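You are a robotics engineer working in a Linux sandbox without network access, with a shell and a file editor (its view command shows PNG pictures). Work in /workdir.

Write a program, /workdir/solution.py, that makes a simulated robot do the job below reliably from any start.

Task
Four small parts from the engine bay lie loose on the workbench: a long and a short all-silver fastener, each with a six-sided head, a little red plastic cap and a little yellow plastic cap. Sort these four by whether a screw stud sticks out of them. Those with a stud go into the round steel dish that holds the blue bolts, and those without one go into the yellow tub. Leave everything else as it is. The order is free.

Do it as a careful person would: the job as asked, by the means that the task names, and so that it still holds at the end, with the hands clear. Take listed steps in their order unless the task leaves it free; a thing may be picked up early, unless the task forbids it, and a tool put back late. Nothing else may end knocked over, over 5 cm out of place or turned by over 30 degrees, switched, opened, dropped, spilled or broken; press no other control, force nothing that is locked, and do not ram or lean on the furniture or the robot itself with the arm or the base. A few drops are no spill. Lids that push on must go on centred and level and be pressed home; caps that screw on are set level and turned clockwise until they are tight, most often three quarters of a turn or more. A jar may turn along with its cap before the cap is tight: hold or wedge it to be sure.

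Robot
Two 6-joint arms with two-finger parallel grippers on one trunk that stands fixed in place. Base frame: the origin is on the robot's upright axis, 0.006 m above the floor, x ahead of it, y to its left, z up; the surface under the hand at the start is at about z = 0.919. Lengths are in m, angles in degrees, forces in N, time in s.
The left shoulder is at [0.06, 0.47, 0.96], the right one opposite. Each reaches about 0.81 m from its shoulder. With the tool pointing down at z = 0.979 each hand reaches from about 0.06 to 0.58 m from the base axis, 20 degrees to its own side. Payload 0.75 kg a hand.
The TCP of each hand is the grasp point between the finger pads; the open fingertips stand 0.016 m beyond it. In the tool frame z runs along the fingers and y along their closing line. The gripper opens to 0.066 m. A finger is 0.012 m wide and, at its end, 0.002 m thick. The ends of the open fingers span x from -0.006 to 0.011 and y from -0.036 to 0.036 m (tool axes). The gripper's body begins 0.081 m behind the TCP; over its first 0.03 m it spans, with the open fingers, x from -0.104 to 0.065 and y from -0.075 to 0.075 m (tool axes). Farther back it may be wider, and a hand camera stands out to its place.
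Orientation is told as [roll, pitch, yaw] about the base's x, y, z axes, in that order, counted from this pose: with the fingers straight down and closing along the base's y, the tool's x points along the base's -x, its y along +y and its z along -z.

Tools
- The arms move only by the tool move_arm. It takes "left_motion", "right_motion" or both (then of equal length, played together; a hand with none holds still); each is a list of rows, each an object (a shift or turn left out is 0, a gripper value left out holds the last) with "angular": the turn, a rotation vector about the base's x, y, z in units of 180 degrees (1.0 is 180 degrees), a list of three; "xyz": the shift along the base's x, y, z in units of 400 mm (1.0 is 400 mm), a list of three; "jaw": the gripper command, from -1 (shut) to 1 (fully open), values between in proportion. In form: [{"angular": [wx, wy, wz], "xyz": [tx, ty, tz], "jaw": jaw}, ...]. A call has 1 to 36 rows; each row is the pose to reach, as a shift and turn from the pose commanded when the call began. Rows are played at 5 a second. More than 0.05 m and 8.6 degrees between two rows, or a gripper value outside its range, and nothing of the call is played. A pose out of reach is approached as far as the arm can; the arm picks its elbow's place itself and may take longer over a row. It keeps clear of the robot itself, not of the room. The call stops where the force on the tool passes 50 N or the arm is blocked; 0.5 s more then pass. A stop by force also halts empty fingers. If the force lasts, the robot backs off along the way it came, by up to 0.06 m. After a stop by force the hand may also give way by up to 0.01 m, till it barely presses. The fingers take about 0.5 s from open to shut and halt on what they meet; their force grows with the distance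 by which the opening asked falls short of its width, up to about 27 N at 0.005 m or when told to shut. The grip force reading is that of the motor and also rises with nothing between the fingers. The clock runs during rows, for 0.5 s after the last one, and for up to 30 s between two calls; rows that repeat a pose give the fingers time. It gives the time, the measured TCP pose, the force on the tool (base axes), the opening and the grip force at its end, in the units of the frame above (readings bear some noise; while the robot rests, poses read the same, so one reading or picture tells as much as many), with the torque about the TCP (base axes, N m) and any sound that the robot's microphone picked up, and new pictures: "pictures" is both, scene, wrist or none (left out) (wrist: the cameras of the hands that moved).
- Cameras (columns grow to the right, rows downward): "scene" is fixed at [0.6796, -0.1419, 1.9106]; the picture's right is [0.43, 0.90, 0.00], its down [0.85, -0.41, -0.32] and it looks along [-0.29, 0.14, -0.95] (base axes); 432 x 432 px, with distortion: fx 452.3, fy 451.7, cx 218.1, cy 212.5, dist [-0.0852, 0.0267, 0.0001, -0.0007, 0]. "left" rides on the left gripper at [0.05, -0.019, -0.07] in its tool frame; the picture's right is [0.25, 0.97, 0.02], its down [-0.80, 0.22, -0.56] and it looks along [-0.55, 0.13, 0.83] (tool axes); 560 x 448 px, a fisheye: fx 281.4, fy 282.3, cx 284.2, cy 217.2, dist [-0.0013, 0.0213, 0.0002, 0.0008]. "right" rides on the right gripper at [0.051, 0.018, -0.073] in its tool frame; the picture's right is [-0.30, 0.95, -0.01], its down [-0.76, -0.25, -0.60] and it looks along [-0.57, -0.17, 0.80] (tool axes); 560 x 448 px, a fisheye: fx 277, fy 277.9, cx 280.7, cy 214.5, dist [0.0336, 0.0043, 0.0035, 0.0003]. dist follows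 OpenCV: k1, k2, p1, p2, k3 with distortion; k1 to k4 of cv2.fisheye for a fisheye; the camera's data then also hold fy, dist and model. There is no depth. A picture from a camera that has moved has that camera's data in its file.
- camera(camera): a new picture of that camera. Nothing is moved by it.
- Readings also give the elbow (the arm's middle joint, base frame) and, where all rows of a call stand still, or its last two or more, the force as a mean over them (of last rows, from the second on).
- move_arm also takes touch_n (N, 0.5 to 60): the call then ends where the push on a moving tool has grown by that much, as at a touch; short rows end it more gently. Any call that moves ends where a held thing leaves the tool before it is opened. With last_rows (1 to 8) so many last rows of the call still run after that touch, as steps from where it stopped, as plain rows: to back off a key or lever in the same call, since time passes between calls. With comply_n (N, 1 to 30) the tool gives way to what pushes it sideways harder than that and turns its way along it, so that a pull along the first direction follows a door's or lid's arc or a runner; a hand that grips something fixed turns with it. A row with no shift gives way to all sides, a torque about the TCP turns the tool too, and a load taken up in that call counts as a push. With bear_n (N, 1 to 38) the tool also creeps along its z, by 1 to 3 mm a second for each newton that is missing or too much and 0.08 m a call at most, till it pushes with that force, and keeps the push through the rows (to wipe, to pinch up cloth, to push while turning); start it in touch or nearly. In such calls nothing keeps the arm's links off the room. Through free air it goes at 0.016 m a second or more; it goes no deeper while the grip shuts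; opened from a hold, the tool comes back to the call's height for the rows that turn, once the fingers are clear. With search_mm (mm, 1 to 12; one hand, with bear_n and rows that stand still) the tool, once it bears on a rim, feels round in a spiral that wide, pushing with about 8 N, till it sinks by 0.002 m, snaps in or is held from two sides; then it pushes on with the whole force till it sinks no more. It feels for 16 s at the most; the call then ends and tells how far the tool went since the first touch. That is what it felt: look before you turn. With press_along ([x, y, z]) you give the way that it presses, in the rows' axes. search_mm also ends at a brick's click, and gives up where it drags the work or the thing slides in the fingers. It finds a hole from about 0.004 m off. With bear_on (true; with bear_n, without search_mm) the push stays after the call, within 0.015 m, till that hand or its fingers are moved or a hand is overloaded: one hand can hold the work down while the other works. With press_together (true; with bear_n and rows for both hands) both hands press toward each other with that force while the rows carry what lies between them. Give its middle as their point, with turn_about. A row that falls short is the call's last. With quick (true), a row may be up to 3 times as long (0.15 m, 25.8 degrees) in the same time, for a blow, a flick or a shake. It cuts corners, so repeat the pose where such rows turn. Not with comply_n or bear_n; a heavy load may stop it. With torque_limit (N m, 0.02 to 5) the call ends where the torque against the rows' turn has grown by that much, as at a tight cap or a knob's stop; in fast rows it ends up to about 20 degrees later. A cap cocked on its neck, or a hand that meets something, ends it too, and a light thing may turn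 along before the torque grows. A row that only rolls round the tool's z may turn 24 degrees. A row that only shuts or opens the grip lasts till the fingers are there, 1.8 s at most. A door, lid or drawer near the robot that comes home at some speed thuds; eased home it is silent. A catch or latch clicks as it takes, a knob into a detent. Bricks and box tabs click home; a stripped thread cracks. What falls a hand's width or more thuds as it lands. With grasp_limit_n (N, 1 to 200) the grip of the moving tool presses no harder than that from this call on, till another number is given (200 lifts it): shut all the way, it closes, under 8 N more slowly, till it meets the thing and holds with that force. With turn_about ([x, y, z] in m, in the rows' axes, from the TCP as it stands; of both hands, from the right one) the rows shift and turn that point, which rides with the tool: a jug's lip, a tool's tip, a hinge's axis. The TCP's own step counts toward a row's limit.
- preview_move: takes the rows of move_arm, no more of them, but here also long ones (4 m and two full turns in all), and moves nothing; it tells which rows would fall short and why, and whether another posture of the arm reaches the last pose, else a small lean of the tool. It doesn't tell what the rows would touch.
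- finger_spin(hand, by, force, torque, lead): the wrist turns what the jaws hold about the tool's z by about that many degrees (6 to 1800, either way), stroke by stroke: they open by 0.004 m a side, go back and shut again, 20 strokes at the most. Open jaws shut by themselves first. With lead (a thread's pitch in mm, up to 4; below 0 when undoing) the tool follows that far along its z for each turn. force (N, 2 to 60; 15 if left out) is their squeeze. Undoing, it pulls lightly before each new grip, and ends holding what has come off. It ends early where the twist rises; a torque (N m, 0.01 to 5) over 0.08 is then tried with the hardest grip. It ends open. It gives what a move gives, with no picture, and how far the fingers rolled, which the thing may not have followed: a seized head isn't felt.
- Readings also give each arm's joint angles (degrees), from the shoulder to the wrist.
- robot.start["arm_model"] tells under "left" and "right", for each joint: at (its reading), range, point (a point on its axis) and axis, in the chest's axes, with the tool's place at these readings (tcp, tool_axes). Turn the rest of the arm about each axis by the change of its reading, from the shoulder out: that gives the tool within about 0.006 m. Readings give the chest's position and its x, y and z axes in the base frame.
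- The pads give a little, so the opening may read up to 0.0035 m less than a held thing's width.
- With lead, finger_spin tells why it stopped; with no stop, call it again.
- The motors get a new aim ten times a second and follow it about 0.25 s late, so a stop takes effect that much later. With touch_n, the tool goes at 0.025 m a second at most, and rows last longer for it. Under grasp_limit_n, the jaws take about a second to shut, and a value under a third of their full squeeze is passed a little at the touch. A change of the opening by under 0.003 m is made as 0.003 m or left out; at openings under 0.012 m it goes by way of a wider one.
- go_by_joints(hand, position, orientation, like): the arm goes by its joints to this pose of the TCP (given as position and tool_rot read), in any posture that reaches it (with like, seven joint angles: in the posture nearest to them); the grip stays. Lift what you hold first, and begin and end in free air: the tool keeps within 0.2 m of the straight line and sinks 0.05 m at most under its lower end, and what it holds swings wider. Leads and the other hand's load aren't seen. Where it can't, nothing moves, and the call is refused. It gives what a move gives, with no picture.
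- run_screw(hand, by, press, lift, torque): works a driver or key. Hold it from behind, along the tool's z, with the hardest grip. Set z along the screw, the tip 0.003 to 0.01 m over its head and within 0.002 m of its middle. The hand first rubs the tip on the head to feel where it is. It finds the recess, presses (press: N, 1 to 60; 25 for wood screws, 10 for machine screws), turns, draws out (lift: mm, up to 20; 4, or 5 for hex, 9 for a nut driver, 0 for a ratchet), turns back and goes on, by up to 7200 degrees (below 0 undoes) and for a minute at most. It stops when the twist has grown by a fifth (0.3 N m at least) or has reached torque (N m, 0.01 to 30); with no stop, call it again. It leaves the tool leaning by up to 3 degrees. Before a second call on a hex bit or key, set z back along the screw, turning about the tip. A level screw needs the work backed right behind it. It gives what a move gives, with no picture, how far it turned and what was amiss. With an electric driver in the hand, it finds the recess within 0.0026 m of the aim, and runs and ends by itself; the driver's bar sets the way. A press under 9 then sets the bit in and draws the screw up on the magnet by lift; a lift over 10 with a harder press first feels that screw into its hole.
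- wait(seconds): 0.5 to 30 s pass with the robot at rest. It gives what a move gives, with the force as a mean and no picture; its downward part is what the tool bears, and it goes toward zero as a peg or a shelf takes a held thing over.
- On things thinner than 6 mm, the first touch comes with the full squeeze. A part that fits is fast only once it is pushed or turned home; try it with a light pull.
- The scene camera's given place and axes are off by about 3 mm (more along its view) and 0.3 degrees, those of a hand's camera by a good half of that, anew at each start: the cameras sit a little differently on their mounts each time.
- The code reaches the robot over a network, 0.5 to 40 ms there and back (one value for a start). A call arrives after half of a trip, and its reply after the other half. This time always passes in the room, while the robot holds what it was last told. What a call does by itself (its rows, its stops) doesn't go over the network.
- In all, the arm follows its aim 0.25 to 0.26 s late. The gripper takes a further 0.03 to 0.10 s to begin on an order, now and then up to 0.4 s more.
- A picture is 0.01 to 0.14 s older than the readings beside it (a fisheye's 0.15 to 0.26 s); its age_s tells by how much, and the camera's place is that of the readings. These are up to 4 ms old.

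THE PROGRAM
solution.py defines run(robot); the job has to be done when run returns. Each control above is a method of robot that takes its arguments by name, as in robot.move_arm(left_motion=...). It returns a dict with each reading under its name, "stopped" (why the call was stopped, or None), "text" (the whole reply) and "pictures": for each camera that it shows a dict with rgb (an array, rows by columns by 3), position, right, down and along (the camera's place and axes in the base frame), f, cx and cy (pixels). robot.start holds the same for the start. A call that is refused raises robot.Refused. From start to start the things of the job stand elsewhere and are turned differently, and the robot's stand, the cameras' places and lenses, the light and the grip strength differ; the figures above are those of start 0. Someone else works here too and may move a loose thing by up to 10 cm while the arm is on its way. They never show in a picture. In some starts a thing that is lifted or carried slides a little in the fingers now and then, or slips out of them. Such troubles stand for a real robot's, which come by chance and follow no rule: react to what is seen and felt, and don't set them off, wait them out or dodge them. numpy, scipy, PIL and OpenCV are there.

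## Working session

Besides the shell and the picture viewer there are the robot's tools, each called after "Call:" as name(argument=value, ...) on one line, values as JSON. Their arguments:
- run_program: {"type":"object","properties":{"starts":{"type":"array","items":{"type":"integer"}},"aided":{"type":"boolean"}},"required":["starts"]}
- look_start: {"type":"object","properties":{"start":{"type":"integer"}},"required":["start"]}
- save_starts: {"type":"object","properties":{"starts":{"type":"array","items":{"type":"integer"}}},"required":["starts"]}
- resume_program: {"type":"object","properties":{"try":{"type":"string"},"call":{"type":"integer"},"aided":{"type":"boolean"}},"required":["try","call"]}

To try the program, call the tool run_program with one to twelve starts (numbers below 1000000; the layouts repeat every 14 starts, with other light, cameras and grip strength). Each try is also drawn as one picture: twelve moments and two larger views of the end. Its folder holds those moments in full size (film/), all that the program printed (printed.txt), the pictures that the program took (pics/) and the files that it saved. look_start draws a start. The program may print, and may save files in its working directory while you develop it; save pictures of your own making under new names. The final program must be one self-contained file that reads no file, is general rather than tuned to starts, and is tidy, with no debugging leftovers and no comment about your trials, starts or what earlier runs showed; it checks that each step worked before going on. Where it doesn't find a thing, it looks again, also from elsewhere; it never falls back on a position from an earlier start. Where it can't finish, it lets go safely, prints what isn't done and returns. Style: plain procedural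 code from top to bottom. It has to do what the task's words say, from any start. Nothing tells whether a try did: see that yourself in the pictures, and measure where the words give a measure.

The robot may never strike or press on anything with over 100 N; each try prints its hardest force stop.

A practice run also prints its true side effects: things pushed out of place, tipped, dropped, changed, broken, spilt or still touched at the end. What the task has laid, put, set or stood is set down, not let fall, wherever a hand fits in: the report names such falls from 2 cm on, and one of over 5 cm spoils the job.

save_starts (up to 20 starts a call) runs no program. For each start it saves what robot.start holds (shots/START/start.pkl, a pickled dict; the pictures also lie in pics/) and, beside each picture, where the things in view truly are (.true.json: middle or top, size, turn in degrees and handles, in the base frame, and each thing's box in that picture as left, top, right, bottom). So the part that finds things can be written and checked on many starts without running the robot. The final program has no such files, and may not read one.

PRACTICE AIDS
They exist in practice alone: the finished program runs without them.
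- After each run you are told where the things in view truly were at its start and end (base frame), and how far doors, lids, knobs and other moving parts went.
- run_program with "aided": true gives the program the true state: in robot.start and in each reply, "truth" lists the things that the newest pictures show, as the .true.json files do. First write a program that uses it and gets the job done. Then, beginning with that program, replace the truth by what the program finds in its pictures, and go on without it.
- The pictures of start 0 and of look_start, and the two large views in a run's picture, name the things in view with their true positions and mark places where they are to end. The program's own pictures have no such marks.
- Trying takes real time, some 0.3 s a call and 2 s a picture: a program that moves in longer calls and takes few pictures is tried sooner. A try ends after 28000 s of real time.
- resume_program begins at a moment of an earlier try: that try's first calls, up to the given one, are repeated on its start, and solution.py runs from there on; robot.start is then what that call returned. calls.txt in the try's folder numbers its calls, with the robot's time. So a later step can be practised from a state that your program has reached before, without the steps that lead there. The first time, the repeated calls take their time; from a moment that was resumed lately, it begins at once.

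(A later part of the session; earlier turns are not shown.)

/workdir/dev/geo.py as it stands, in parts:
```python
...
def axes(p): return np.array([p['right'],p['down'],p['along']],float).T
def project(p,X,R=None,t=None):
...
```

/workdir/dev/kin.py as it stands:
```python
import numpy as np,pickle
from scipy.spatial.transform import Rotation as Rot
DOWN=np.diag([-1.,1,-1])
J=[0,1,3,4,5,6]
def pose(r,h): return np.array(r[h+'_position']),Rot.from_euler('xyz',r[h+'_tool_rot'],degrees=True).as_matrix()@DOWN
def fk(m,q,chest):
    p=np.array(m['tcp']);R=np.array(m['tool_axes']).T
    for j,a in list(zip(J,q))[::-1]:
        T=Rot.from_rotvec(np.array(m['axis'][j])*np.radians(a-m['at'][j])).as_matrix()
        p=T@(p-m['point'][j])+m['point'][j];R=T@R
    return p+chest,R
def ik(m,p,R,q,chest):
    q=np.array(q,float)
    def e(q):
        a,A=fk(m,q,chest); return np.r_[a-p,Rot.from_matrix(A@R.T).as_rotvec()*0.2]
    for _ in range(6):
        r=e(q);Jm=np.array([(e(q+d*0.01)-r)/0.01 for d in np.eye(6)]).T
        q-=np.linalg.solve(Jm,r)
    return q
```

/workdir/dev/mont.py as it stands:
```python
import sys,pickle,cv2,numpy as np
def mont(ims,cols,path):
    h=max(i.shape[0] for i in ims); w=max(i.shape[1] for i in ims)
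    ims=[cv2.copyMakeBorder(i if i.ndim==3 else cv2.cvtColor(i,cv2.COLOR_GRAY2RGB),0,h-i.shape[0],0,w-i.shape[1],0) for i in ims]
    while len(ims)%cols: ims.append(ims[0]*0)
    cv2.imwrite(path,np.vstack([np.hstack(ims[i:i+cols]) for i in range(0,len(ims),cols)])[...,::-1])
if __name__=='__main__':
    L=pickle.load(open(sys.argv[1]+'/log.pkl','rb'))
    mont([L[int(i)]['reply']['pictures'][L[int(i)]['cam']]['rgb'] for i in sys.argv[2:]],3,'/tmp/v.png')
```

Call:
run_program(starts=[1,2,4,6,7,8,13,14], aided=true)

```text
start 1: the program ran to its end; ended at 45 s after 39 calls; force stops 0; side effects: none; picture: runs/004_start1/film.png
truly, at the start (base frame, m): long flange bolt middle [0.447, -0.103, 0.818], turned 17.0 degrees; steel bolt dish middle [0.351, 0.053, 0.827], turned 66.0 degrees; flange bolt middle [0.493, -0.042, 0.816], turned 173.0 degrees; red blanking cap middle [0.365, -0.147, 0.819], turned -142.0 degrees; yellow bolt tub middle [0.491, -0.189, 0.838], turned 59.0 degrees; yellow blanking cap middle [0.366, -0.103, 0.818], turned 41.0 degrees; blue wing bolt middle [0.324, 0.063, 0.822], turned 66.0 degrees; blue wing bolt middle [0.341, 0.052, 0.822], turned 66.0 degrees; blue wing bolt middle [0.36, 0.048, 0.822], turned 66.0 degrees; blue wing bolt middle [0.376, 0.037, 0.822], turned 66.0 degrees; relay tester key middle [0.593, 0.129, 0.84], slid to -0.0 (shut 0.0, open 0.001); brake fluid test pen middle [0.59, -0.032, 0.821], turned -89.0 degrees; relay tester middle [0.623, 0.13, 0.83], turned -87.0 degrees; red charger clamp middle [0.527, -0.378, 0.82], turned -86.0 degrees; brass hose union middle [0.648, -0.058, 0.823], turned -94.0 degrees
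truly, at the end (base frame, m): 
truly, parts that move: relay tester key slides from 0 (shut) to 1 (open) mm: -0 at the start, -0 to -0 on the way, -0 at the end; fuse tester key slides from 0 (shut) to 1 (open) mm: -0 at the start, -0 to -0 on the way, -0 at the end; test pen key slides from 0 (shut) to 1 (open) mm: -0 at the start, -0 to -0 on the way, -0 at the end

start 2: the program ran to its end; ended at 58 s after 55 calls; force stops 0; side effects: none; picture: runs/004_start2/film.png
truly, at the start (base frame, m): long flange bolt middle [0.281, 0.065, 0.915], turned 63.0 degrees; steel bolt dish middle [0.334, 0.314, 0.927], turned 99.0 degrees; flange bolt middle [0.449, 0.025, 0.914], turned -33.0 degrees; red blanking cap middle [0.377, -0.039, 0.917], turned 89.0 degrees; yellow bolt tub middle [0.469, -0.264, 0.939], turned 85.0 degrees; yellow blanking cap middle [0.381, 0.13, 0.915], turned 63.0 degrees; blue wing bolt middle [0.302, 0.308, 0.92], turned 99.0 degrees; blue wing bolt middle [0.324, 0.308, 0.92], turned 99.0 degrees; blue wing bolt middle [0.345, 0.314, 0.92], turned 99.0 degrees; blue wing bolt middle [0.367, 0.314, 0.92], turned 99.0 degrees; brake fluid test pen middle [0.582, 0.071, 0.918], turned -132.0 degrees; relay tester key middle [0.652, 0.226, 0.94], slid to -0.0 (shut 0.0, open 0.002); black charger clamp middle [0.637, -0.073, 0.917], turned -127.0 degrees; fuse tester key middle [0.618, 0.401, 0.94], slid to -0.0 (shut 0.0, open 0.002)
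truly, at the end (base frame, m): long flange bolt middle [0.281, 0.065, 0.915], turned 63.0 degrees; steel bolt dish middle [0.334, 0.314, 0.927], turned 99.0 degrees; flange bolt middle [0.449, 0.025, 0.914], turned -33.0 degrees; red blanking cap middle [0.377, -0.039, 0.917], turned 89.0 degrees; yellow bolt tub middle [0.469, -0.264, 0.939], turned 85.0 degrees; yellow blanking cap middle [0.381, 0.13, 0.915], turned 63.0 degrees; blue wing bolt middle [0.302, 0.308, 0.92], turned 99.0 degrees; blue wing bolt middle [0.324, 0.308, 0.92], turned 99.0 degrees; blue wing bolt middle [0.345, 0.314, 0.92], turned 99.0 degrees; blue wing bolt middle [0.367, 0.314, 0.92], turned 99.0 degrees; bench vice screw bar middle [0.289, -0.839, 0.957], turned to 0.0 degrees (shut 0.0, open 200.0); bench vice jaw middle [0.367, -0.837, 0.982], slid to 0.0 (shut 0.0, open 0.084); fuse tester key middle [0.618, 0.401, 0.94], slid to -0.0 (shut 0.0, open 0.002); new blue fifteen amp fuse middle [0.615, 0.542, 0.924], turned -41.0 degrees
truly, parts that move: relay tester key slides from 0 (shut) to 2 (open) mm: -0 at the start, -0 to -0 on the way, -0 at the end; fuse tester key slides from 0 (shut) to 2 (open) mm: -0 at the start, -0 to -0 on the way, -0 at the end; bench vice screw bar turns from 0 (shut) to 200 (open) degrees: 0 at the start, 0 to 0 on the way, 0 at the end; bench vice jaw slides from 0 (shut) to 84 (open) mm: 0 at the start, 0 to 0 on the way, 0 at the end; test pen key slides from 0 (shut) to 2 (open) mm: -0 at the start, -0 to -0 on the way, -0 at the end; charger dial turns from -60 (shut) to 60 (open) degrees: -60 at the start, -60 to -60 on the way, -60 at the end

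start 4: the program ran to its end; ended at 52 s after 46 calls; force stops 0; side effects: none; picture: runs/004_start4/film.png
truly, at the start (base frame, m): long flange bolt middle [0.4, 0.052, 0.94], turned 178.0 degrees; steel bolt dish middle [0.536, 0.09, 0.951], turned 119.0 degrees; flange bolt middle [0.519, -0.1, 0.938], turned 138.0 degrees; red blanking cap middle [0.396, -0.259, 0.942], turned 172.0 degrees; yellow bolt tub middle [0.489, -0.263, 0.961], turned -23.0 degrees; yellow blanking cap middle [0.611, -0.049, 0.941], turned 55.0 degrees; blue wing bolt middle [0.504, 0.07, 0.945], turned 119.0 degrees; blue wing bolt middle [0.528, 0.079, 0.945], turned 119.0 degrees; blue wing bolt middle [0.548, 0.095, 0.945], turned 119.0 degrees
truly, at the end (base frame, m): long flange bolt middle [0.4, 0.052, 0.94], turned 178.0 degrees; steel bolt dish middle [0.536, 0.09, 0.951], turned 119.0 degrees; flange bolt middle [0.519, -0.1, 0.938], turned 138.0 degrees; red blanking cap middle [0.396, -0.259, 0.942], turned 172.0 degrees; yellow bolt tub middle [0.489, -0.263, 0.961], turned -23.0 degrees; yellow blanking cap middle [0.611, -0.049, 0.941], turned 55.0 degrees
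truly, parts that move: relay tester key slides from 0 (shut) to 2 (open) mm: -0 at the start, -0 to -0 on the way, -0 at the end; fuse tester key slides from 0 (shut) to 2 (open) mm: -0 at the start, -0 to -0 on the way, -0 at the end; middle workbench drawer slides from 0 (shut) to 607 (open) mm: 0 at the start, 0 to 0 on the way, 0 at the end; test pen key slides from 0 (shut) to 2 (open) mm: -0 at the start, -0 to -0 on the way, -0 at the end

start 6: the program ran to its end; ended at 41 s after 41 calls; force stops 0; side effects: none; picture: runs/004_start6/film.png
truly, at the start (base frame, m): long flange bolt middle [0.522, -0.315, 0.93], turned -26.0 degrees; steel bolt dish middle [0.459, -0.1, 0.941], turned 151.0 degrees; flange bolt middle [0.667, -0.335, 0.928], turned -67.0 degrees; red blanking cap middle [0.394, -0.261, 0.931], turned 95.0 degrees; yellow bolt tub middle [0.473, -0.494, 0.951], turned 55.0 degrees; yellow blanking cap middle [0.613, -0.317, 0.93], turned -3.0 degrees; blue wing bolt middle [0.443, -0.133, 0.934], turned 151.0 degrees; new air filter middle [0.672, 0.461, 0.955], turned -85.0 degrees
truly, at the end (base frame, m): long flange bolt middle [0.522, -0.315, 0.93], turned -26.0 degrees; steel bolt dish middle [0.459, -0.1, 0.941], turned 151.0 degrees; flange bolt middle [0.667, -0.335, 0.928], turned -67.0 degrees; red blanking cap middle [0.394, -0.261, 0.931], turned 95.0 degrees; yellow bolt tub middle [0.473, -0.494, 0.951], turned 55.0 degrees; yellow blanking cap middle [0.613, -0.317, 0.93], turned -3.0 degrees
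truly, parts that move: middle workbench drawer slides from 0 (shut) to 610 (open) mm: 0 at the start, 0 to 0 on the way, 0 at the end; test pen key slides from 0 (shut) to 2 (open) mm: -0 at the start, -0 to -0 on the way, -0 at the end; charger dial turns from -60 (shut) to 60 (open) degrees: -60 at the start, -60 to -60 on the way, -60 at the end; bath start key slides from 0 (shut) to 2 (open) mm: -0 at the start, -0 to -0 on the way, -0 at the end; relay tester key slides from 0 (shut) to 2 (open) mm: -0 at the start, -0 to -0 on the way, -0 at the end; fuse tester key slides from 0 (shut) to 2 (open) mm: -0 at the start, -0 to -0 on the way, -0 at the end

start 7: the program ran to its end; ended at 54 s after 46 calls; force stops 0; side effects: none; picture: runs/004_start7/film.png
truly, at the start (base frame, m): long flange bolt middle [0.461, -0.079, 0.821], turned -27.0 degrees; steel bolt dish middle [0.37, 0.09, 0.83], turned 172.0 degrees; flange bolt middle [0.347, -0.055, 0.819], turned 4.0 degrees; red blanking cap middle [0.278, -0.082, 0.822], turned 64.0 degrees; yellow bolt tub middle [0.421, -0.145, 0.841], turned 23.0 degrees; yellow blanking cap middle [0.523, -0.014, 0.821], turned 101.0 degrees; blue wing bolt middle [0.379, 0.121, 0.825], turned 172.0 degrees; blue wing bolt middle [0.373, 0.1, 0.825], turned 172.0 degrees; blue wing bolt middle [0.374, 0.079, 0.825], turned 172.0 degrees; blue wing bolt middle [0.367, 0.058, 0.825], turned 172.0 degrees; relay tester key middle [0.529, 0.191, 0.844], slid to -0.0 (shut 0.0, open 0.001); brake fluid test pen middle [0.534, 0.058, 0.824], turned -134.0 degrees; relay tester middle [0.559, 0.191, 0.833], turned -90.0 degrees; test pen key middle [0.575, 0.1, 0.834], slid to -0.0 (shut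 0.0, open 0.001); fuse tester key middle [0.6, 0.297, 0.844], slid to -0.0 (shut 0.0, open 0.001); brass hose union middle [0.633, 0.002, 0.827], turned -102.0 degrees
truly, at the end (base frame, m): long flange bolt middle [0.461, -0.079, 0.821], turned -27.0 degrees; steel bolt dish middle [0.37, 0.09, 0.83], turned 172.0 degrees; flange bolt middle [0.347, -0.055, 0.819], turned 4.0 degrees; red blanking cap middle [0.278, -0.082, 0.822], turned 64.0 degrees; yellow bolt tub middle [0.421, -0.145, 0.841], turned 23.0 degrees; yellow blanking cap middle [0.523, -0.014, 0.821], turned 101.0 degrees; bench vice jaw middle [0.204, -0.789, 0.882], slid to 0.0 (shut 0.0, open 0.076); bench vice screw bar middle [0.132, -0.786, 0.859], turned to 0.0 degrees (shut 0.0, open 200.0); car battery middle [0.585, -0.575, 0.92], turned -142.0 degrees; red charger clamp middle [0.562, -0.345, 0.823], turned -67.0 degrees; new blue fifteen amp fuse middle [0.597, 0.395, 0.829], turned -92.0 degrees; fifteen amp spare fuse holder middle [0.597, 0.395, 0.821], turned -92.0 degrees; blue wing bolt middle [0.379, 0.121, 0.825], turned 172.0 degrees
truly, parts that move: relay tester key slides from 0 (shut) to 1 (open) mm: -0 at the start, -0 to -0 on the way, -0 at the end; test pen key slides from 0 (shut) to 1 (open) mm: -0 at the start, -0 to -0 on the way, -0 at the end; fuse tester key slides from 0 (shut) to 1 (open) mm: -0 at the start, -0 to -0 on the way, -0 at the end; bench vice jaw slides from 0 (shut) to 76 (open) mm: 0 at the start, 0 to 0 on the way, 0 at the end; bench vice screw bar turns from 0 (shut) to 200 (open) degrees: 0 at the start, 0 to 0 on the way, 0 at the end

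start 8: the program ran to its end; ended at 46 s after 41 calls; force stops 0; side effects: none; picture: runs/004_start8/film.png
truly, at the start (base frame, m): long flange bolt middle [0.465, -0.117, 0.937], turned 15.0 degrees; steel bolt dish middle [0.552, 0.048, 0.947], turned -141.0 degrees; flange bolt middle [0.704, -0.199, 0.935], turned 21.0 degrees; red blanking cap middle [0.474, -0.272, 0.938], turned -23.0 degrees; yellow bolt tub middle [0.609, -0.437, 0.957], turned -69.0 degrees; yellow blanking cap middle [0.553, -0.259, 0.937], turned 110.0 degrees; new air filter middle [0.685, 0.46, 0.962], turned -85.0 degrees
truly, at the end (base frame, m): long flange bolt middle [0.465, -0.117, 0.937], turned 15.0 degrees; steel bolt dish middle [0.552, 0.048, 0.947], turned -141.0 degrees; flange bolt middle [0.704, -0.199, 0.935], turned 21.0 degrees; red blanking cap middle [0.474, -0.272, 0.938], turned -23.0 degrees; yellow bolt tub middle [0.609, -0.437, 0.957], turned -69.0 degrees; yellow blanking cap middle [0.553, -0.259, 0.937], turned 110.0 degrees
truly, parts that move: relay tester key slides from 0 (shut) to 2 (open) mm: -0 at the start, -0 to -0 on the way, -0 at the end; fuse tester key slides from 0 (shut) to 2 (open) mm: -0 at the start, -0 to -0 on the way, -0 at the end; middle workbench drawer slides from 0 (shut) to 610 (open) mm: 0 at the start, 0 to 0 on the way, 0 at the end; test pen key slides from 0 (shut) to 2 (open) mm: -0 at the start, -0 to -0 on the way, -0 at the end; bath start key slides from 0 (shut) to 2 (open) mm: -0 at the start, -0 to -0 on the way, -0 at the end; charger dial turns from -60 (shut) to 60 (open) degrees: -60 at the start, -60 to -60 on the way, -60 at the end

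start 13: the program ran to its end; ended at 46 s after 41 calls; force stops 0; side effects: none; picture: runs/004_start13/film.png
truly, at the start (base frame, m): long flange bolt middle [0.525, 0.106, 0.892], turned -52.0 degrees; steel bolt dish middle [0.384, 0.137, 0.904], turned -87.0 degrees; flange bolt middle [0.578, -0.044, 0.891], turned 35.0 degrees; red blanking cap middle [0.404, 0.027, 0.894], turned 71.0 degrees; yellow bolt tub middle [0.508, -0.165, 0.917], turned 63.0 degrees; yellow blanking cap middle [0.513, 0.007, 0.893], turned -71.0 degrees; blue wing bolt middle [0.349, 0.141, 0.897], turned -87.0 degrees; blue wing bolt middle [0.373, 0.138, 0.897], turned -87.0 degrees; blue wing bolt middle [0.396, 0.144, 0.897], turned -87.0 degrees; blue wing bolt middle [0.419, 0.141, 0.897], turned -87.0 degrees
truly, at the end (base frame, m): long flange bolt middle [0.525, 0.106, 0.892], turned -52.0 degrees; steel bolt dish middle [0.384, 0.137, 0.904], turned -87.0 degrees; flange bolt middle [0.578, -0.044, 0.891], turned 35.0 degrees; red blanking cap middle [0.404, 0.027, 0.894], turned 71.0 degrees; yellow bolt tub middle [0.508, -0.165, 0.917], turned 63.0 degrees; yellow blanking cap middle [0.513, 0.007, 0.893], turned -71.0 degrees; bench vice jaw middle [0.281, -0.829, 0.958], slid to 0.0 (shut 0.0, open 0.082); bench vice screw bar middle [0.204, -0.824, 0.934], turned to 0.0 degrees (shut 0.0, open 200.0); blue wing bolt middle [0.349, 0.141, 0.897], turned -87.0 degrees; blue wing bolt middle [0.373, 0.138, 0.897], turned -87.0 degrees; blue wing bolt middle [0.396, 0.144, 0.897], turned -87.0 degrees; blue wing bolt middle [0.419, 0.141, 0.897], turned -87.0 degrees
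truly, parts that move: bench vice jaw slides from 0 (shut) to 82 (open) mm: 0 at the start, 0 to 0 on the way, 0 at the end; bench vice screw bar turns from 0 (shut) to 200 (open) degrees: 0 at the start, 0 to 0 on the way, 0 at the end; relay tester key slides from 0 (shut) to 2 (open) mm: -0 at the start, -0 to -0 on the way, -0 at the end; middle workbench drawer slides from 0 (shut) to 582 (open) mm: 0 at the start, 0 to 0 on the way, 0 at the end; test pen key slides from 0 (shut) to 2 (open) mm: -0 at the start, -0 to -0 on the way, -0 at the end

start 14: the program ran to its end; ended at 52 s after 48 calls; force stops 0; side effects: none; picture: runs/004_start14/film.png
truly, at the start (base frame, m): long flange bolt middle [0.37, 0.033, 0.926], turned 169.0 degrees; steel bolt dish middle [0.532, -0.192, 0.938], turned 70.0 degrees; flange bolt middle [0.426, -0.174, 0.924], turned -126.0 degrees; red blanking cap middle [0.508, -0.072, 0.927], turned 155.0 degrees; yellow bolt tub middle [0.449, 0.266, 0.948], turned -120.0 degrees; yellow blanking cap middle [0.401, 0.107, 0.926], turned 99.0 degrees; blue wing bolt middle [0.497, -0.181, 0.931], turned 70.0 degrees; blue wing bolt middle [0.519, -0.193, 0.931], turned 70.0 degrees; blue wing bolt middle [0.543, -0.198, 0.931], turned 70.0 degrees; blue wing bolt middle [0.564, -0.21, 0.931], turned 70.0 degrees; test pen key middle [0.617, 0.094, 0.94], slid to -0.0 (shut 0.0, open 0.002); brake fluid test pen middle [0.619, 0.029, 0.93], turned -89.0 degrees; relay tester key middle [0.629, 0.224, 0.951], slid to -0.0 (shut 0.0, open 0.002)
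truly, at the end (base frame, m): long flange bolt middle [0.37, 0.033, 0.926], turned 169.0 degrees; steel bolt dish middle [0.532, -0.192, 0.938], turned 70.0 degrees; flange bolt middle [0.426, -0.174, 0.924], turned -126.0 degrees; red blanking cap middle [0.508, -0.072, 0.927], turned 155.0 degrees; yellow bolt tub middle [0.449, 0.266, 0.948], turned -120.0 degrees; yellow blanking cap middle [0.401, 0.107, 0.926], turned 99.0 degrees
truly, parts that move: test pen key slides from 0 (shut) to 2 (open) mm: -0 at the start, -0 to -0 on the way, -0 at the end; relay tester key slides from 0 (shut) to 2 (open) mm: -0 at the start, -0 to -0 on the way, -0 at the end; fuse tester key slides from 0 (shut) to 2 (open) mm: -0 at the start, -0 to -0 on the way, -0 at the end
```

```bash
cd /workdir; cat > dev/vis.py <<'E'
import numpy as np, cv2, pickle, glob, time
from scipy.spatial.transform import Rotation as Rot
from scipy import ndimage
from geo import project, axes
from kin import pose
from mont import mont
np.set_printoptions(precision=1,suppress=True,linewidth=200,floatmode='fixed',sign=' ')
def grid(c,half,step,z):
    n=np.round(np.broadcast_to(half,2)/step).astype(int)
    x,y=np.meshgrid(c[0]+step*np.arange(-n[0],n[0]+1),c[1]+step*np.arange(-n[1],n[1]+1),indexing='ij')
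    return np.dstack([x,y,np.full_like(x,z)])
def sample(pic,X,R=None,t=None,img=None,inter=cv2.INTER_CUBIC):
    u=project(pic,X,R,t).astype(np.float32)
    return cv2.remap(pic['rgb'] if img is None else img,u[...,0],u[...,1],inter)
def blur(a,s): return cv2.GaussianBlur(a.astype(np.float32),(0,0),s)
def disc(r): return cv2.getStructuringElement(cv2.MORPH_ELLIPSE,(2*r+1,2*r+1))
def tones(rgb):
    l=np.log(rgb.astype(np.float32)+8)
    return np.dstack([l.mean(2),l[...,0]-l[...,1],(l[...,0]+l[...,1])/2-l[...,2]])
def wood(rgb,grow=2):
    t=tones(blur(rgb,0.8)); L=t[...,0]
    ok=(L>np.percentile(L,85)-0.5)&(t[...,2]>0.03)
    m=np.median(t[ok],0)
    w=(L>m[0]-0.75)&(abs(t[...,1]-m[1])<0.13)&(t[...,2]-m[2]<0.28)&(t[...,2]-m[2]>-0.25)
    return cv2.erode(w.astype(np.uint8),disc(grow)).astype(np.float32)
def grain(L,w,s1,s2):
    f=blur(L*w,s1)/(blur(w,s1)+1e-6)-blur(L*w,s2)/(blur(w,s2)+1e-6)
    f=f*w
    sd=np.sqrt(blur(f*f,5)/(blur(w,5)+1e-3))
    return f/(sd+np.median(sd[w>0.5]))
def load(run):
    L=pickle.load(open(f'/workdir/runs/{run}/log.pkl','rb'))
    T={t['name']:t for t in L[0]['start']['truth']}
    return L,T,T['steel bolt dish']['foot_top_z'][0]
E
cat > /tmp/a.py <<'E'
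import sys; sys.path.insert(0,'dev')
from vis import *
ims=[]
for run,k in(('004_start2',4),('004_start14',4),('004_start4',3)):
    L,T,H=load(run); l=L[k]; pic=l['reply']['pictures'][l['cam']]; sc=L[0]['reply']['pictures']['scene']
    print(np.std(sc['rgb'].astype(float)-L[1]['reply']['pictures']['scene']['rgb']),sc['position'],L[-1]['reply']['pictures']['scene']['position'])
    X=grid(pic['position'],0.2,0.002,H)
    for p in(sc,pic):
        w=(sample(p,X,img=wood(p['rgb']),inter=cv2.INTER_LINEAR)>0.99).astype(np.float32)
        f=grain(sample(p,X,img=tones(blur(p['rgb'],1.0 if p is pic else 0.1))[...,0]),w,0.9,3)
        ims+=[cv2.resize(sample(p,X),None,fx=2,fy=2),cv2.resize(np.clip(128+f*100,0,255).astype(np.uint8),None,fx=2,fy=2)]
mont(ims,4,'/tmp/v.png')
E
python3 /tmp/a.py
```

```text
1.2681832116569847 [ 0.6  0.1  1.9] [ 0.6  0.1  1.9]
1.8980773266614102 [ 0.7  0.0  1.9] [ 0.7  0.0  1.9]
3.750255666974248 [ 0.7  0.1  2.0] [ 0.7  0.1  2.0]
```

View /tmp/v.png

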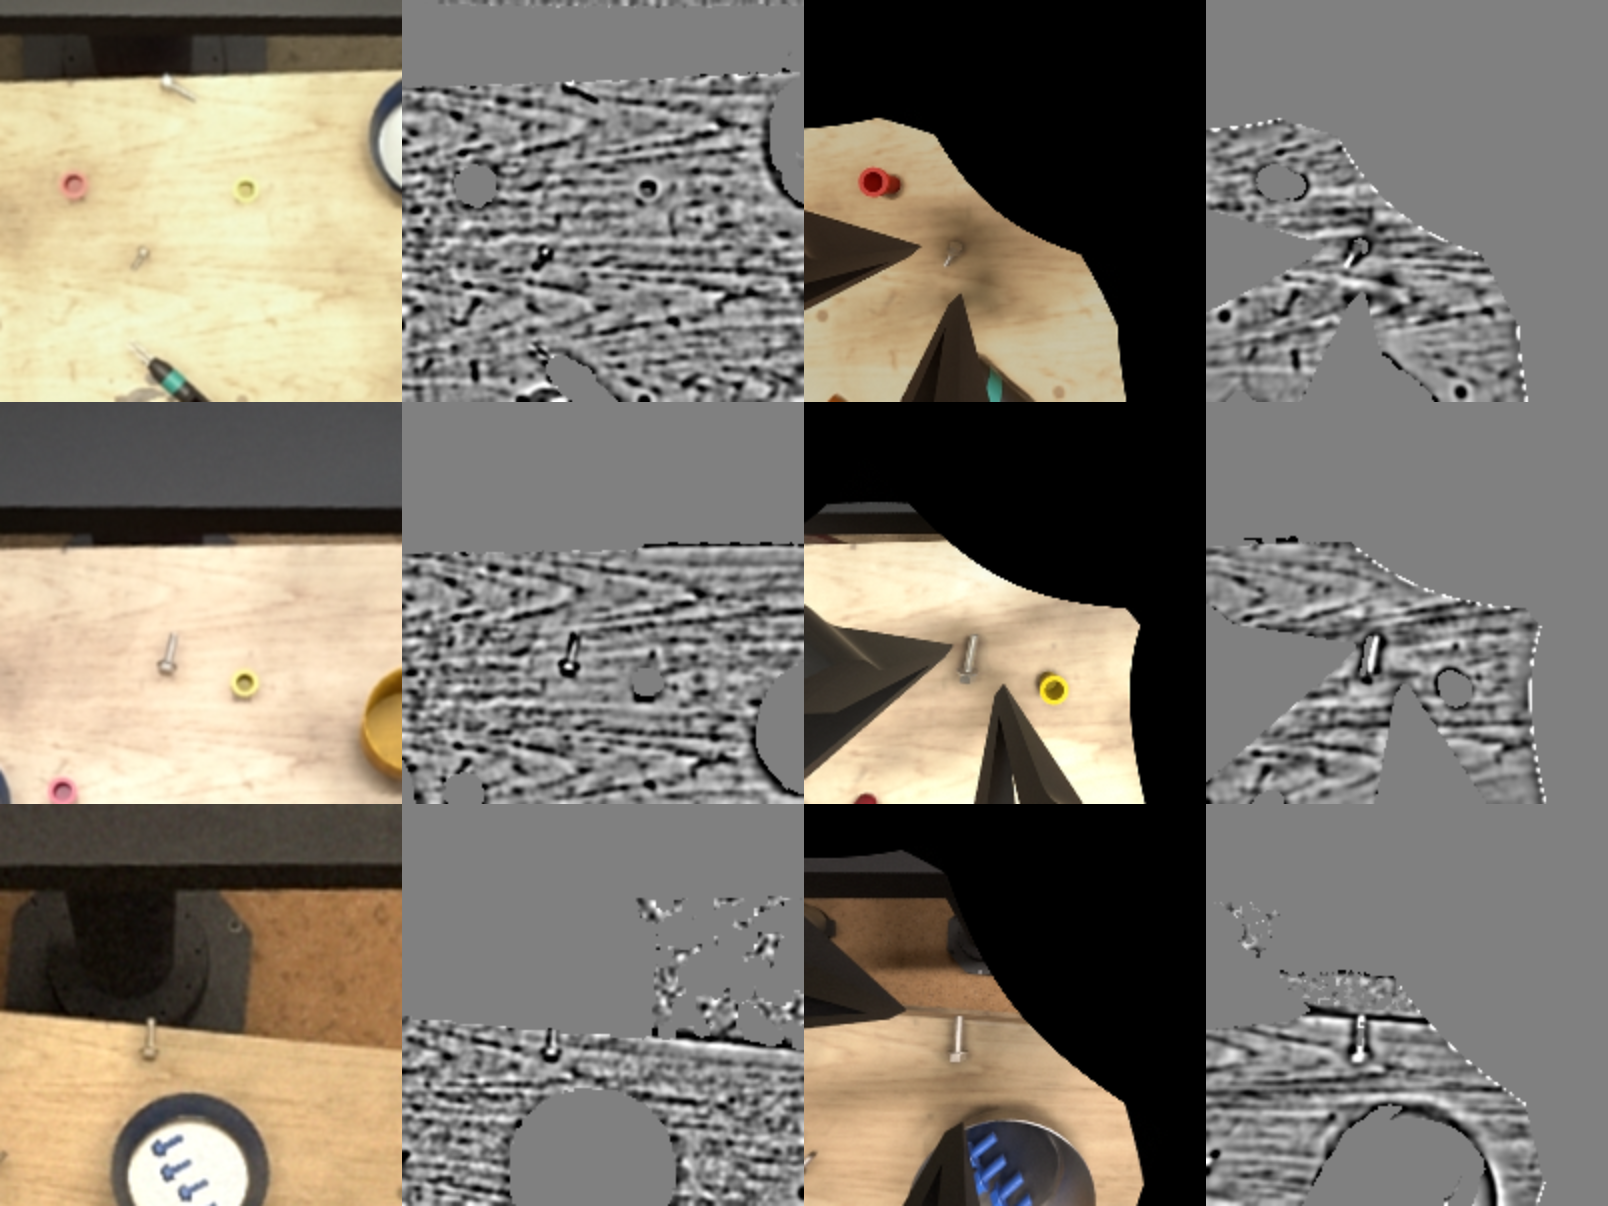

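```bash
cd /workdir; cat >> dev/vis.py <<'E'
STEP=0.002
def texture(pic,smooth):
    w=wood(pic['rgb']); w[:3]=w[-3:]=w[:,:3]=w[:,-3:]=0
    return np.dstack([tones(blur(pic['rgb'],smooth))[...,0],w])
def flat_grain(pic,tex,X,R=None,t=None,s1=0.9):
    s=sample(pic,X,R,t,tex,cv2.INTER_LINEAR)
    d=X-(pic['position'] if t is None else t)
    w=((s[...,1]>0.99)&(np.hypot(d[...,0],d[...,1])<-2.4*d[...,2])).astype(np.float32)
    if w.sum()<50: return w*0,w*0
    return grain(s[...,0],w,s1,3),w
def make_map(sc,H):
    X=grid((0.5,0),(0.65,1.0),STEP,H)
    f,w=flat_grain(sc,texture(sc,0.1),X,s1=0.7)
    return dict(X=X,f=f,w=w,H=H)
def window(M,t,n):
    i,j=np.round((t[:2]-M['X'][0,0,:2])/STEP).astype(int)
    return np.s_[max(i-n,0):i+n,max(j-n,0):j+n]
def flow(X,t):
    d=X-t; z=d[...,2]; a,b=d[...,0]/z,d[...,1]/z; o=np.ones_like(a)
    return np.stack([np.stack([-a*b*z,z*(1+a*a),-b*z,o,0*o,-a],-1),np.stack([-z*(1+b*b),a*b*z,a*z,0*o,o,-b],-1)],-2)/STEP
PRIOR=np.array([0.05]*3+[0.012]*3)
def coarse(M,pic,tex,R,t,reach=22,half=12):
    s=window(M,t,160); X=M['X'][s]; m=M['f'][s]
    f,w=flat_grain(pic,tex,X,R,t)
    cover=cv2.blur(w*M['w'][s],(2*half+1,)*2); V=[];P=[]; e=half+reach
    for i in range(e,X.shape[0]-e,10):
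        for j in range(e,X.shape[1]-e,10):
            if cover[i,j]>0.5:
                V.append(cv2.matchTemplate(m[i-e:i+e+1,j-e:j+e+1],f[i-half:i+half+1,j-half:j+half+1],cv2.TM_CCORR)); P.append(X[i,j])
    if len(V)<6: return R,t
    V=np.array(V); D=flow(np.array(P),t); n=len(V)
    pk=np.stack(np.unravel_index(V.reshape(n,-1).argmax(1),V.shape[1:]),1)-reach
    k=np.random.default_rng(0).integers(0,n,(3000,3))
    A=D[k].reshape(-1,6,6); b=pk[k].reshape(-1,6,1); At=A.transpose(0,2,1)
    x=np.linalg.solve(At@A+np.diag(1/PRIOR**2),At@b)[...,0]
    u=np.round(np.einsum('nij,hj->hni',D,x)).astype(int)+reach
    V=np.pad(ndimage.maximum_filter(V,(1,2,3)),((0,0),(1,1),(1,1))); u=np.clip(u+1,0,2*reach+2)
    x=x[V[np.arange(n),u[...,0],u[...,1]].sum(1).argmax()]
    return Rot.from_rotvec(x[:3]).as_matrix()@R,t+x[3:]
def fine(M,pic,tex,R,t,iters=12):
    s=window(M,t,int(min(150,2.2*(t[2]-M['H'])/STEP))); X=M['X'][s]; m=M['f'][s]; gm=np.dstack(np.gradient(m))
    for it in range(iters):
        f,w=flat_grain(pic,tex,X,R,t)
        ok=cv2.erode(w*M['w'][s],disc(1))>0
        if ok.sum()<500: return R,t,0,0,None
        r=(f-m)[ok]; D=flow(X[ok],t)
        agree=(blur(f*m,6)/np.sqrt(blur(f*f,6)*blur(m*m*w,6)+1e-6))[ok]
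        wt=np.clip(agree,0.05,1)**2/(1+(r/0.6)**2)
        Jf=np.einsum('ni,nij->nj',np.dstack(np.gradient(f))[ok],D); Jm=np.einsum('ni,nij->nj',gm[ok],D)
        Jx=(Jf+Jm)/2
        A=(Jx.T*wt)@Jx+np.diag(1/PRIOR**2)
        x=np.linalg.solve(A,(Jx.T*wt)@r)
        R=Rot.from_rotvec(x[:3]).as_matrix()@R; t=t+x[3:]
        if np.abs(x/PRIOR).max()<0.003: break
    return R,t,np.corrcoef(f[ok],m[ok])[0,1],ok.sum(),(it,np.sqrt(np.diag(np.linalg.inv(A)))[3:]*1000)
def locate(M,pic,R,t):
    tex=texture(pic,1.0)
    R,t=coarse(M,pic,tex,R,t); R,t=coarse(M,pic,tex,R,t,10)
    return fine(M,pic,tex,R,t,25)
def scene_of(L):
    sc=dict(L[0]['reply']['pictures']['scene']); sc['rgb']=np.mean([l['reply']['pictures']['scene']['rgb'] for l in L if l['cam']=='scene' and l['tag']==''],0).astype(np.float32); return sc
E
cat > /tmp/a.py <<'E'
import sys; sys.path.insert(0,'dev')
from vis import *
for run in sys.argv[1:]:
    L,T,H=load(run); M=make_map(scene_of(L),H); out={}
    for k,l in enumerate(L):
        h=l['cam']
        if h=='scene': continue
        pic=l['reply']['pictures'][h]; t0=time.time()
        R,t,c,n,info=locate(M,pic,axes(pic),pic['position'])
        dR=R@axes(pic).T; p,Q=pose(l['last'],h); tcp=t+dR@(p-pic['position'])
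        wr=p-0.2*Q[:,2]; a=np.arctan2(wr[1]-(0.47 if h=='left' else -0.47),wr[0]-0.06); Z=Rot.from_euler('z',a).as_matrix()
        out[k]=(R,t,c)
        if run in sys.argv[1:3] or c<0.5: print(run[4:],k,h[0],l['tag'][:9],'z%3d'%((p[2]-H)*1000),'c%.2f'%c,n,info and info[0],'rot',np.degrees(Rot.from_matrix(dR).as_rotvec())@Z,'tcp',(tcp-p)@Z*1000,'%.1fs'%(time.time()-t0))
    print(run,[round(float(v[2]),2) for v in out.values()])
    pickle.dump(out,open(f'runs/{run}/loc.pkl','wb'))
E
python3 /tmp/a.py 004_start2 004_start4 004_start1 004_start6 004_start7 004_start8 004_start13 004_start14
```

```text
start2 2 l flange bo z137 c0.85 25930 3 rot [-1.1 -0.4 -1.8] tcp [ 6.9  0.6  0.5] 0.2s
start2 3 l flange bo z 91 c0.82 22447 3 rot [-1.2 -0.4 -1.8] tcp [ 8.0  0.1  0.9] 0.2s
start2 4 l flange bo z 48 c0.78 14572 3 rot [-1.3 -1.1 -1.7] tcp [ 9.4 -0.2  3.7] 0.1s
start2 5 l long flan z127 c0.82 25271 3 rot [-1.7 -0.6 -1.7] tcp [ 8.2  2.2  1.0] 0.2s
start2 6 l long flan z 93 c0.80 23047 3 rot [-1.7 -0.4 -1.6] tcp [ 7.6  1.0  1.8] 0.2s
start2 7 l long flan z 54 c0.74 14754 4 rot [-1.6 -0.4 -1.5] tcp [ 8.0  1.2  1.6] 0.2s
start2 8 l yellow bl z119 c0.82 26020 2 rot [-1.8 -0.3 -1.6] tcp [ 8.5 -0.0  0.4] 0.2s
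start2 9 l yellow bl z 64 c0.77 18526 3 rot [-1.7 -0.3 -1.5] tcp [ 8.5 -0.7  0.5] 0.2s
start2 10 l steel bol z140 c0.87 24956 3 rot [-1.6 -0.4 -1.8] tcp [ 9.7 -3.8 -1.1] 0.2s
start2 11 l steel bol z 97 c0.84 23338 2 rot [-1.6 -0.3 -1.4] tcp [ 8.7 -3.8  0.0] 0.2s
start2 12 r flange bo z140 c0.85 26023 3 rot [-2.6 -0.6 -2.8] tcp [ 2.1 -6.0 -0.4] 0.2s
start2 13 r flange bo z 89 c0.83 20564 3 rot [-2.6 -1.0 -2.5] tcp [ 2.3 -6.3  4.4] 0.2s
start2 14 r flange bo z 52 c0.71 10511 4 rot [-2.8 -0.5 -2.5] tcp [ 2.7 -6.3 -0.7] 0.1s
start2 15 r long flan z140 c0.84 19318 2 rot [-2.9 -0.4 -3.2] tcp [ 0.7 -6.9 -2.2] 0.1s
start2 16 r long flan z 90 c0.83 16687 4 rot [-3.1 -0.6 -2.9] tcp [ 0.5 -6.4 -0.0] 0.2s
start2 17 r long flan z 54 c0.78 9705 3 rot [-3.3 -0.4 -2.6] tcp [ 0.2 -6.8 -2.3] 0.1s
start2 18 r red blank z117 c0.81 24018 3 rot [-3.8 -0.6 -3.0] tcp [ 3.3 -6.9 -2.2] 0.2s
start2 19 r red blank z 67 c0.74 18850 4 rot [-3.8 -0.4 -2.7] tcp [ 1.8 -7.8 -0.1] 0.2s
start2 20 r yellow bo z141 c0.92 18901 2 rot [-4.1 -0.8 -2.5] tcp [ 5.5 -9.4  1.3] 0.2s
start2 21 r yellow bo z117 c0.91 16451 2 rot [-3.9 -0.8 -2.5] tcp [ 4.6 -9.8  2.6] 0.1s
004_start2 [0.85, 0.82, 0.78, 0.82, 0.8, 0.74, 0.82, 0.77, 0.87, 0.84, 0.85, 0.83, 0.71, 0.84, 0.83, 0.78, 0.81, 0.74, 0.92, 0.91]
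start4 2 l long flan z135 c0.74 19392 3 rot [ 4.0 -0.6 -0.8] tcp [ 8.9 -5.2 -3.3] 0.2s
start4 3 l long flan z 89 c0.66 17842 3 rot [ 4.0 -0.5 -1.1] tcp [ 8.6 -5.5 -3.2] 0.2s
start4 4 l long flan z 47 c0.61 9202 4 rot [ 4.0 -0.7 -1.5] tcp [ 8.0 -5.7 -3.6] 0.1s
start4 5 l steel bol z132 c0.77 21189 3 rot [ 4.3 -0.5 -1.0] tcp [ 7.2 -5.5 -1.5] 0.2s
start4 6 l steel bol z 85 c0.65 15162 3 rot [ 4.4 -0.7 -1.3] tcp [ 7.4 -5.7 -0.9] 0.2s
start4 7 r flange bo z139 c0.69 21056 4 rot [-2.4 -0.5 -2.2] tcp [ 0.4  0.2  2.0] 0.2s
start4 8 r flange bo z 92 c0.59 16910 6 rot [-2.4 -0.6 -1.8] tcp [ 0.6  0.0  2.3] 0.2s
start4 9 r flange bo z 50 c0.66 9823 5 rot [-2.3 -0.7 -1.7] tcp [ 0.9 -0.7  2.1] 0.1s
start4 10 r long flan z136 c0.64 16870 6 rot [-2.1  0.0 -2.5] tcp [ 0.8  2.7  0.2] 0.2s
start4 11 r long flan z 87 c0.63 11150 5 rot [-2.1 -0.2 -1.9] tcp [ 0.8  3.9  0.8] 0.1s
start4 12 r long flan z 53 c0.59 5737 4 rot [-2.3 -0.3 -1.7] tcp [ 1.0  3.3  0.4] 0.1s
start4 13 r red blank z122 c0.82 17129 3 rot [-3.7 -0.8 -1.3] tcp [ 2.1 -3.8  2.3] 0.2s
start4 14 r yellow bl z124 c0.63 13971 5 rot [-1.4 -0.6 -0.9] tcp [-0.8  5.1  1.6] 0.2s
start4 15 r yellow bl z 59 c0.69 5270 6 rot [-1.4 -0.8 -0.8] tcp [-0.7  6.0  1.3] 0.1s
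start4 16 r yellow bo z136 c0.86 23434 3 rot [-3.7 -1.0 -2.2] tcp [ 3.1 -3.7  2.6] 0.2s
start4 17 r yellow bo z115 c0.85 22287 3 rot [-3.5 -0.7 -2.0] tcp [ 1.5 -3.6  3.2] 0.2s
004_start4 [0.74, 0.66, 0.61, 0.77, 0.65, 0.69, 0.59, 0.66, 0.64, 0.63, 0.59, 0.82, 0.63, 0.69, 0.86, 0.85]
004_start1 [0.85, 0.82, 0.73, 0.73, 0.69, 0.82, 0.77, 0.84, 0.81, 0.85, 0.78, 0.81, 0.81]
004_start6 [0.81, 0.76, 0.67, 0.85, 0.84, 0.78, 0.74, 0.76, 0.84, 0.76, 0.78, 0.73, 0.89, 0.88]
004_start7 [0.74, 0.71, 0.66, 0.79, 0.77, 0.8, 0.77, 0.71, 0.79, 0.71, 0.78, 0.67, 0.66, 0.62, 0.84, 0.82]
004_start8 [0.78, 0.61, 0.78, 0.82, 0.71, 0.82, 0.8, 0.72, 0.83, 0.79, 0.86, 0.8, 0.89, 0.87]
004_start13 [0.84, 0.79, 0.76, 0.79, 0.74, 0.79, 0.77, 0.8, 0.78, 0.76, 0.7, 0.52, 0.82, 0.83]
004_start14 [0.82, 0.78, 0.75, 0.76, 0.78, 0.86, 0.84, 0.76, 0.74, 0.73, 0.78, 0.77, 0.74, 0.64, 0.5, 0.74, 0.66]
```

```bash
cd /workdir; cat > /tmp/b.py <<'E'
import sys; sys.path.insert(0,'dev')
from vis import *
for run in ('003_start0','003_start14'):
    L=pickle.load(open(f'runs/{run}/log.pkl','rb'));H=0.919; M=make_map(scene_of(L),H); e=[]
    for k,l in enumerate(L):
        h=l['cam']
        if h!='right': continue
        pic=l['reply']['pictures'][h]
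        R,t,c,n,info=locate(M,pic,axes(pic),pic['position'])
        dR=R@axes(pic).T; p,Q=pose(l['last'],h); tcp=t+dR@(p-pic['position'])
        tips=np.array([[x,y,0.016] for x in(-.006,.006) for y in(-.0125,.0125)])@(dR@Q).T+tcp
        if l['tag']=='touch': print(k,'read z %.1f'%((p[2]-H)*1000),'c%.2f'%c,'rot',np.degrees(Rot.from_matrix(dR).as_rotvec()),'tcp',(tcp-p)*1000,'tip %.1f'%((tips[:,2].min()-H)*1000))
        else: e.append((tcp-p)*1000)
    print(np.array(e).T)
ims=[]
for run in ('004_start2','004_start4','004_start1','004_start6','004_start7','004_start8','004_start13','004_start14'):
    L,T,H=load(run); loc=pickle.load(open(f'runs/{run}/loc.pkl','rb')); sc=scene_of(L)
    for n in('flange bolt','long flange bolt'):
        X=grid(T[n]['centre'],0.04,0.0004,H+0.005)
        ims.append(np.clip(sample(sc,X),0,255).astype(np.uint8))
        for k in [k for k,l in enumerate(L) if l['tag']==n][:3]:
            ims.append(sample(L[k]['reply']['pictures'][L[k]['cam']],X,*loc[k][:2]))
        while len(ims)%4: ims.append(ims[0]*0)
mont(ims,8,'/tmp/v.png')
E
python3 /tmp/b.py
```

```text
31 read z 55.2 c0.75 rot [-0.2 -0.3 -0.7] tcp [  6.1  11.7   2.8] tip 41.9
32 read z 49.4 c0.72 rot [-0.3 -0.5 -0.7] tcp [  5.9  11.7   2.3] tip 35.6
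33 read z 45.2 c0.71 rot [-0.3 -0.5 -0.7] tcp [  5.9  11.7   2.5] tip 31.6
34 read z 39.2 c0.69 rot [-0.2 -0.6 -0.6] tcp [  6.0  11.7   2.6] tip 25.7
35 read z 32.7 c0.68 rot [-0.2 -0.6 -0.5] tcp [  5.8  11.5   2.2] tip 18.8
36 read z 27.3 c0.64 rot [-0.2 -0.6 -0.5] tcp [  5.6  11.8   2.0] tip 13.2
37 read z 20.0 c0.62 rot [-0.1 -0.7 -0.4] tcp [  5.8  11.8   2.0] tip 5.9
38 read z 14.6 c0.60 rot [-0.1 -0.7 -0.3] tcp [  5.6  11.6   1.6] tip 0.1
39 read z 23.9 c0.63 rot [-0.0 -0.9 -0.3] tcp [  5.9  11.7   0.9] tip 8.8
[[ 4.5  6.8  5.0  8.8  8.1  3.9 10.0  4.8  1.3  3.2  6.0  4.2  7.9  3.9  6.7  8.0 -1.6  5.0  4.8  2.5  3.0  4.8  8.4  5.0]
 [ 4.2 11.8 10.5 11.0 12.4 12.5 12.6  9.7  3.0 14.2 15.6  6.6  6.2 16.3  8.8  5.8  7.2 12.3 10.5 15.7 14.1  3.6  1.4 10.9]
 [ 6.0  6.5  3.0 -1.3  3.3  4.6  2.3  1.7  3.8  0.6  0.1  1.0 -2.2  0.3 -2.6  1.9  5.6  2.5  9.7  0.4  6.1  4.7  3.4  3.9]]
31 read z 56.9 c0.72 rot [-0.3 -0.7 -0.4] tcp [ 2.2 -2.4  2.3] tip 43.1
32 read z 50.8 c0.72 rot [-0.2 -0.6 -0.4] tcp [ 2.6 -2.5  1.7] tip 36.3
33 read z 43.8 c0.70 rot [-0.2 -0.5 -0.3] tcp [ 2.1 -2.2  1.8] tip 29.5
34 read z 38.6 c0.71 rot [-0.2 -0.6 -0.3] tcp [ 2.1 -2.2  1.6] tip 24.1
35 read z 33.0 c0.69 rot [-0.2 -0.7 -0.3] tcp [ 1.9 -2.1  1.3] tip 18.2
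36 read z 25.9 c0.65 rot [-0.1 -0.7 -0.2] tcp [ 2.0 -2.2  1.8] tip 11.5
37 read z 21.0 c0.64 rot [ 0.1 -0.6 -0.1] tcp [ 2.0 -2.6  1.2] tip 6.0
38 read z 14.6 c0.61 rot [ 0.2 -0.7  0.1] tcp [ 2.2 -2.7  1.1] tip -0.5
39 read z 28.5 c0.66 rot [ 0.0 -0.7 -0.2] tcp [ 2.2 -2.0  0.8] tip 13.2
[[  0.0   3.1  -0.9   6.8   6.4  -0.4  10.6  -0.4  -2.1   1.3   4.4   2.0   7.3   1.1   5.1   8.6  -4.8   0.9  -0.6  -2.6  -2.7   2.6   5.9  -2.1]
 [-14.1  -2.0  -3.5  -2.8  -0.6  -1.7   0.7  -4.5 -14.2   2.1   5.1  -9.4  -8.2   4.6  -5.7 -11.0  -6.3  -0.6  -2.9   5.8   2.9 -10.8 -14.6  -0.1]
 [  8.1   6.2   7.4  -3.3   2.8   5.9   4.3   1.7   3.0  -1.0  -3.3  -0.1  -5.7  -2.0  -6.5   0.9   2.5  -0.4   6.1  -1.4   6.2   1.9  -3.3   5.1]]
```

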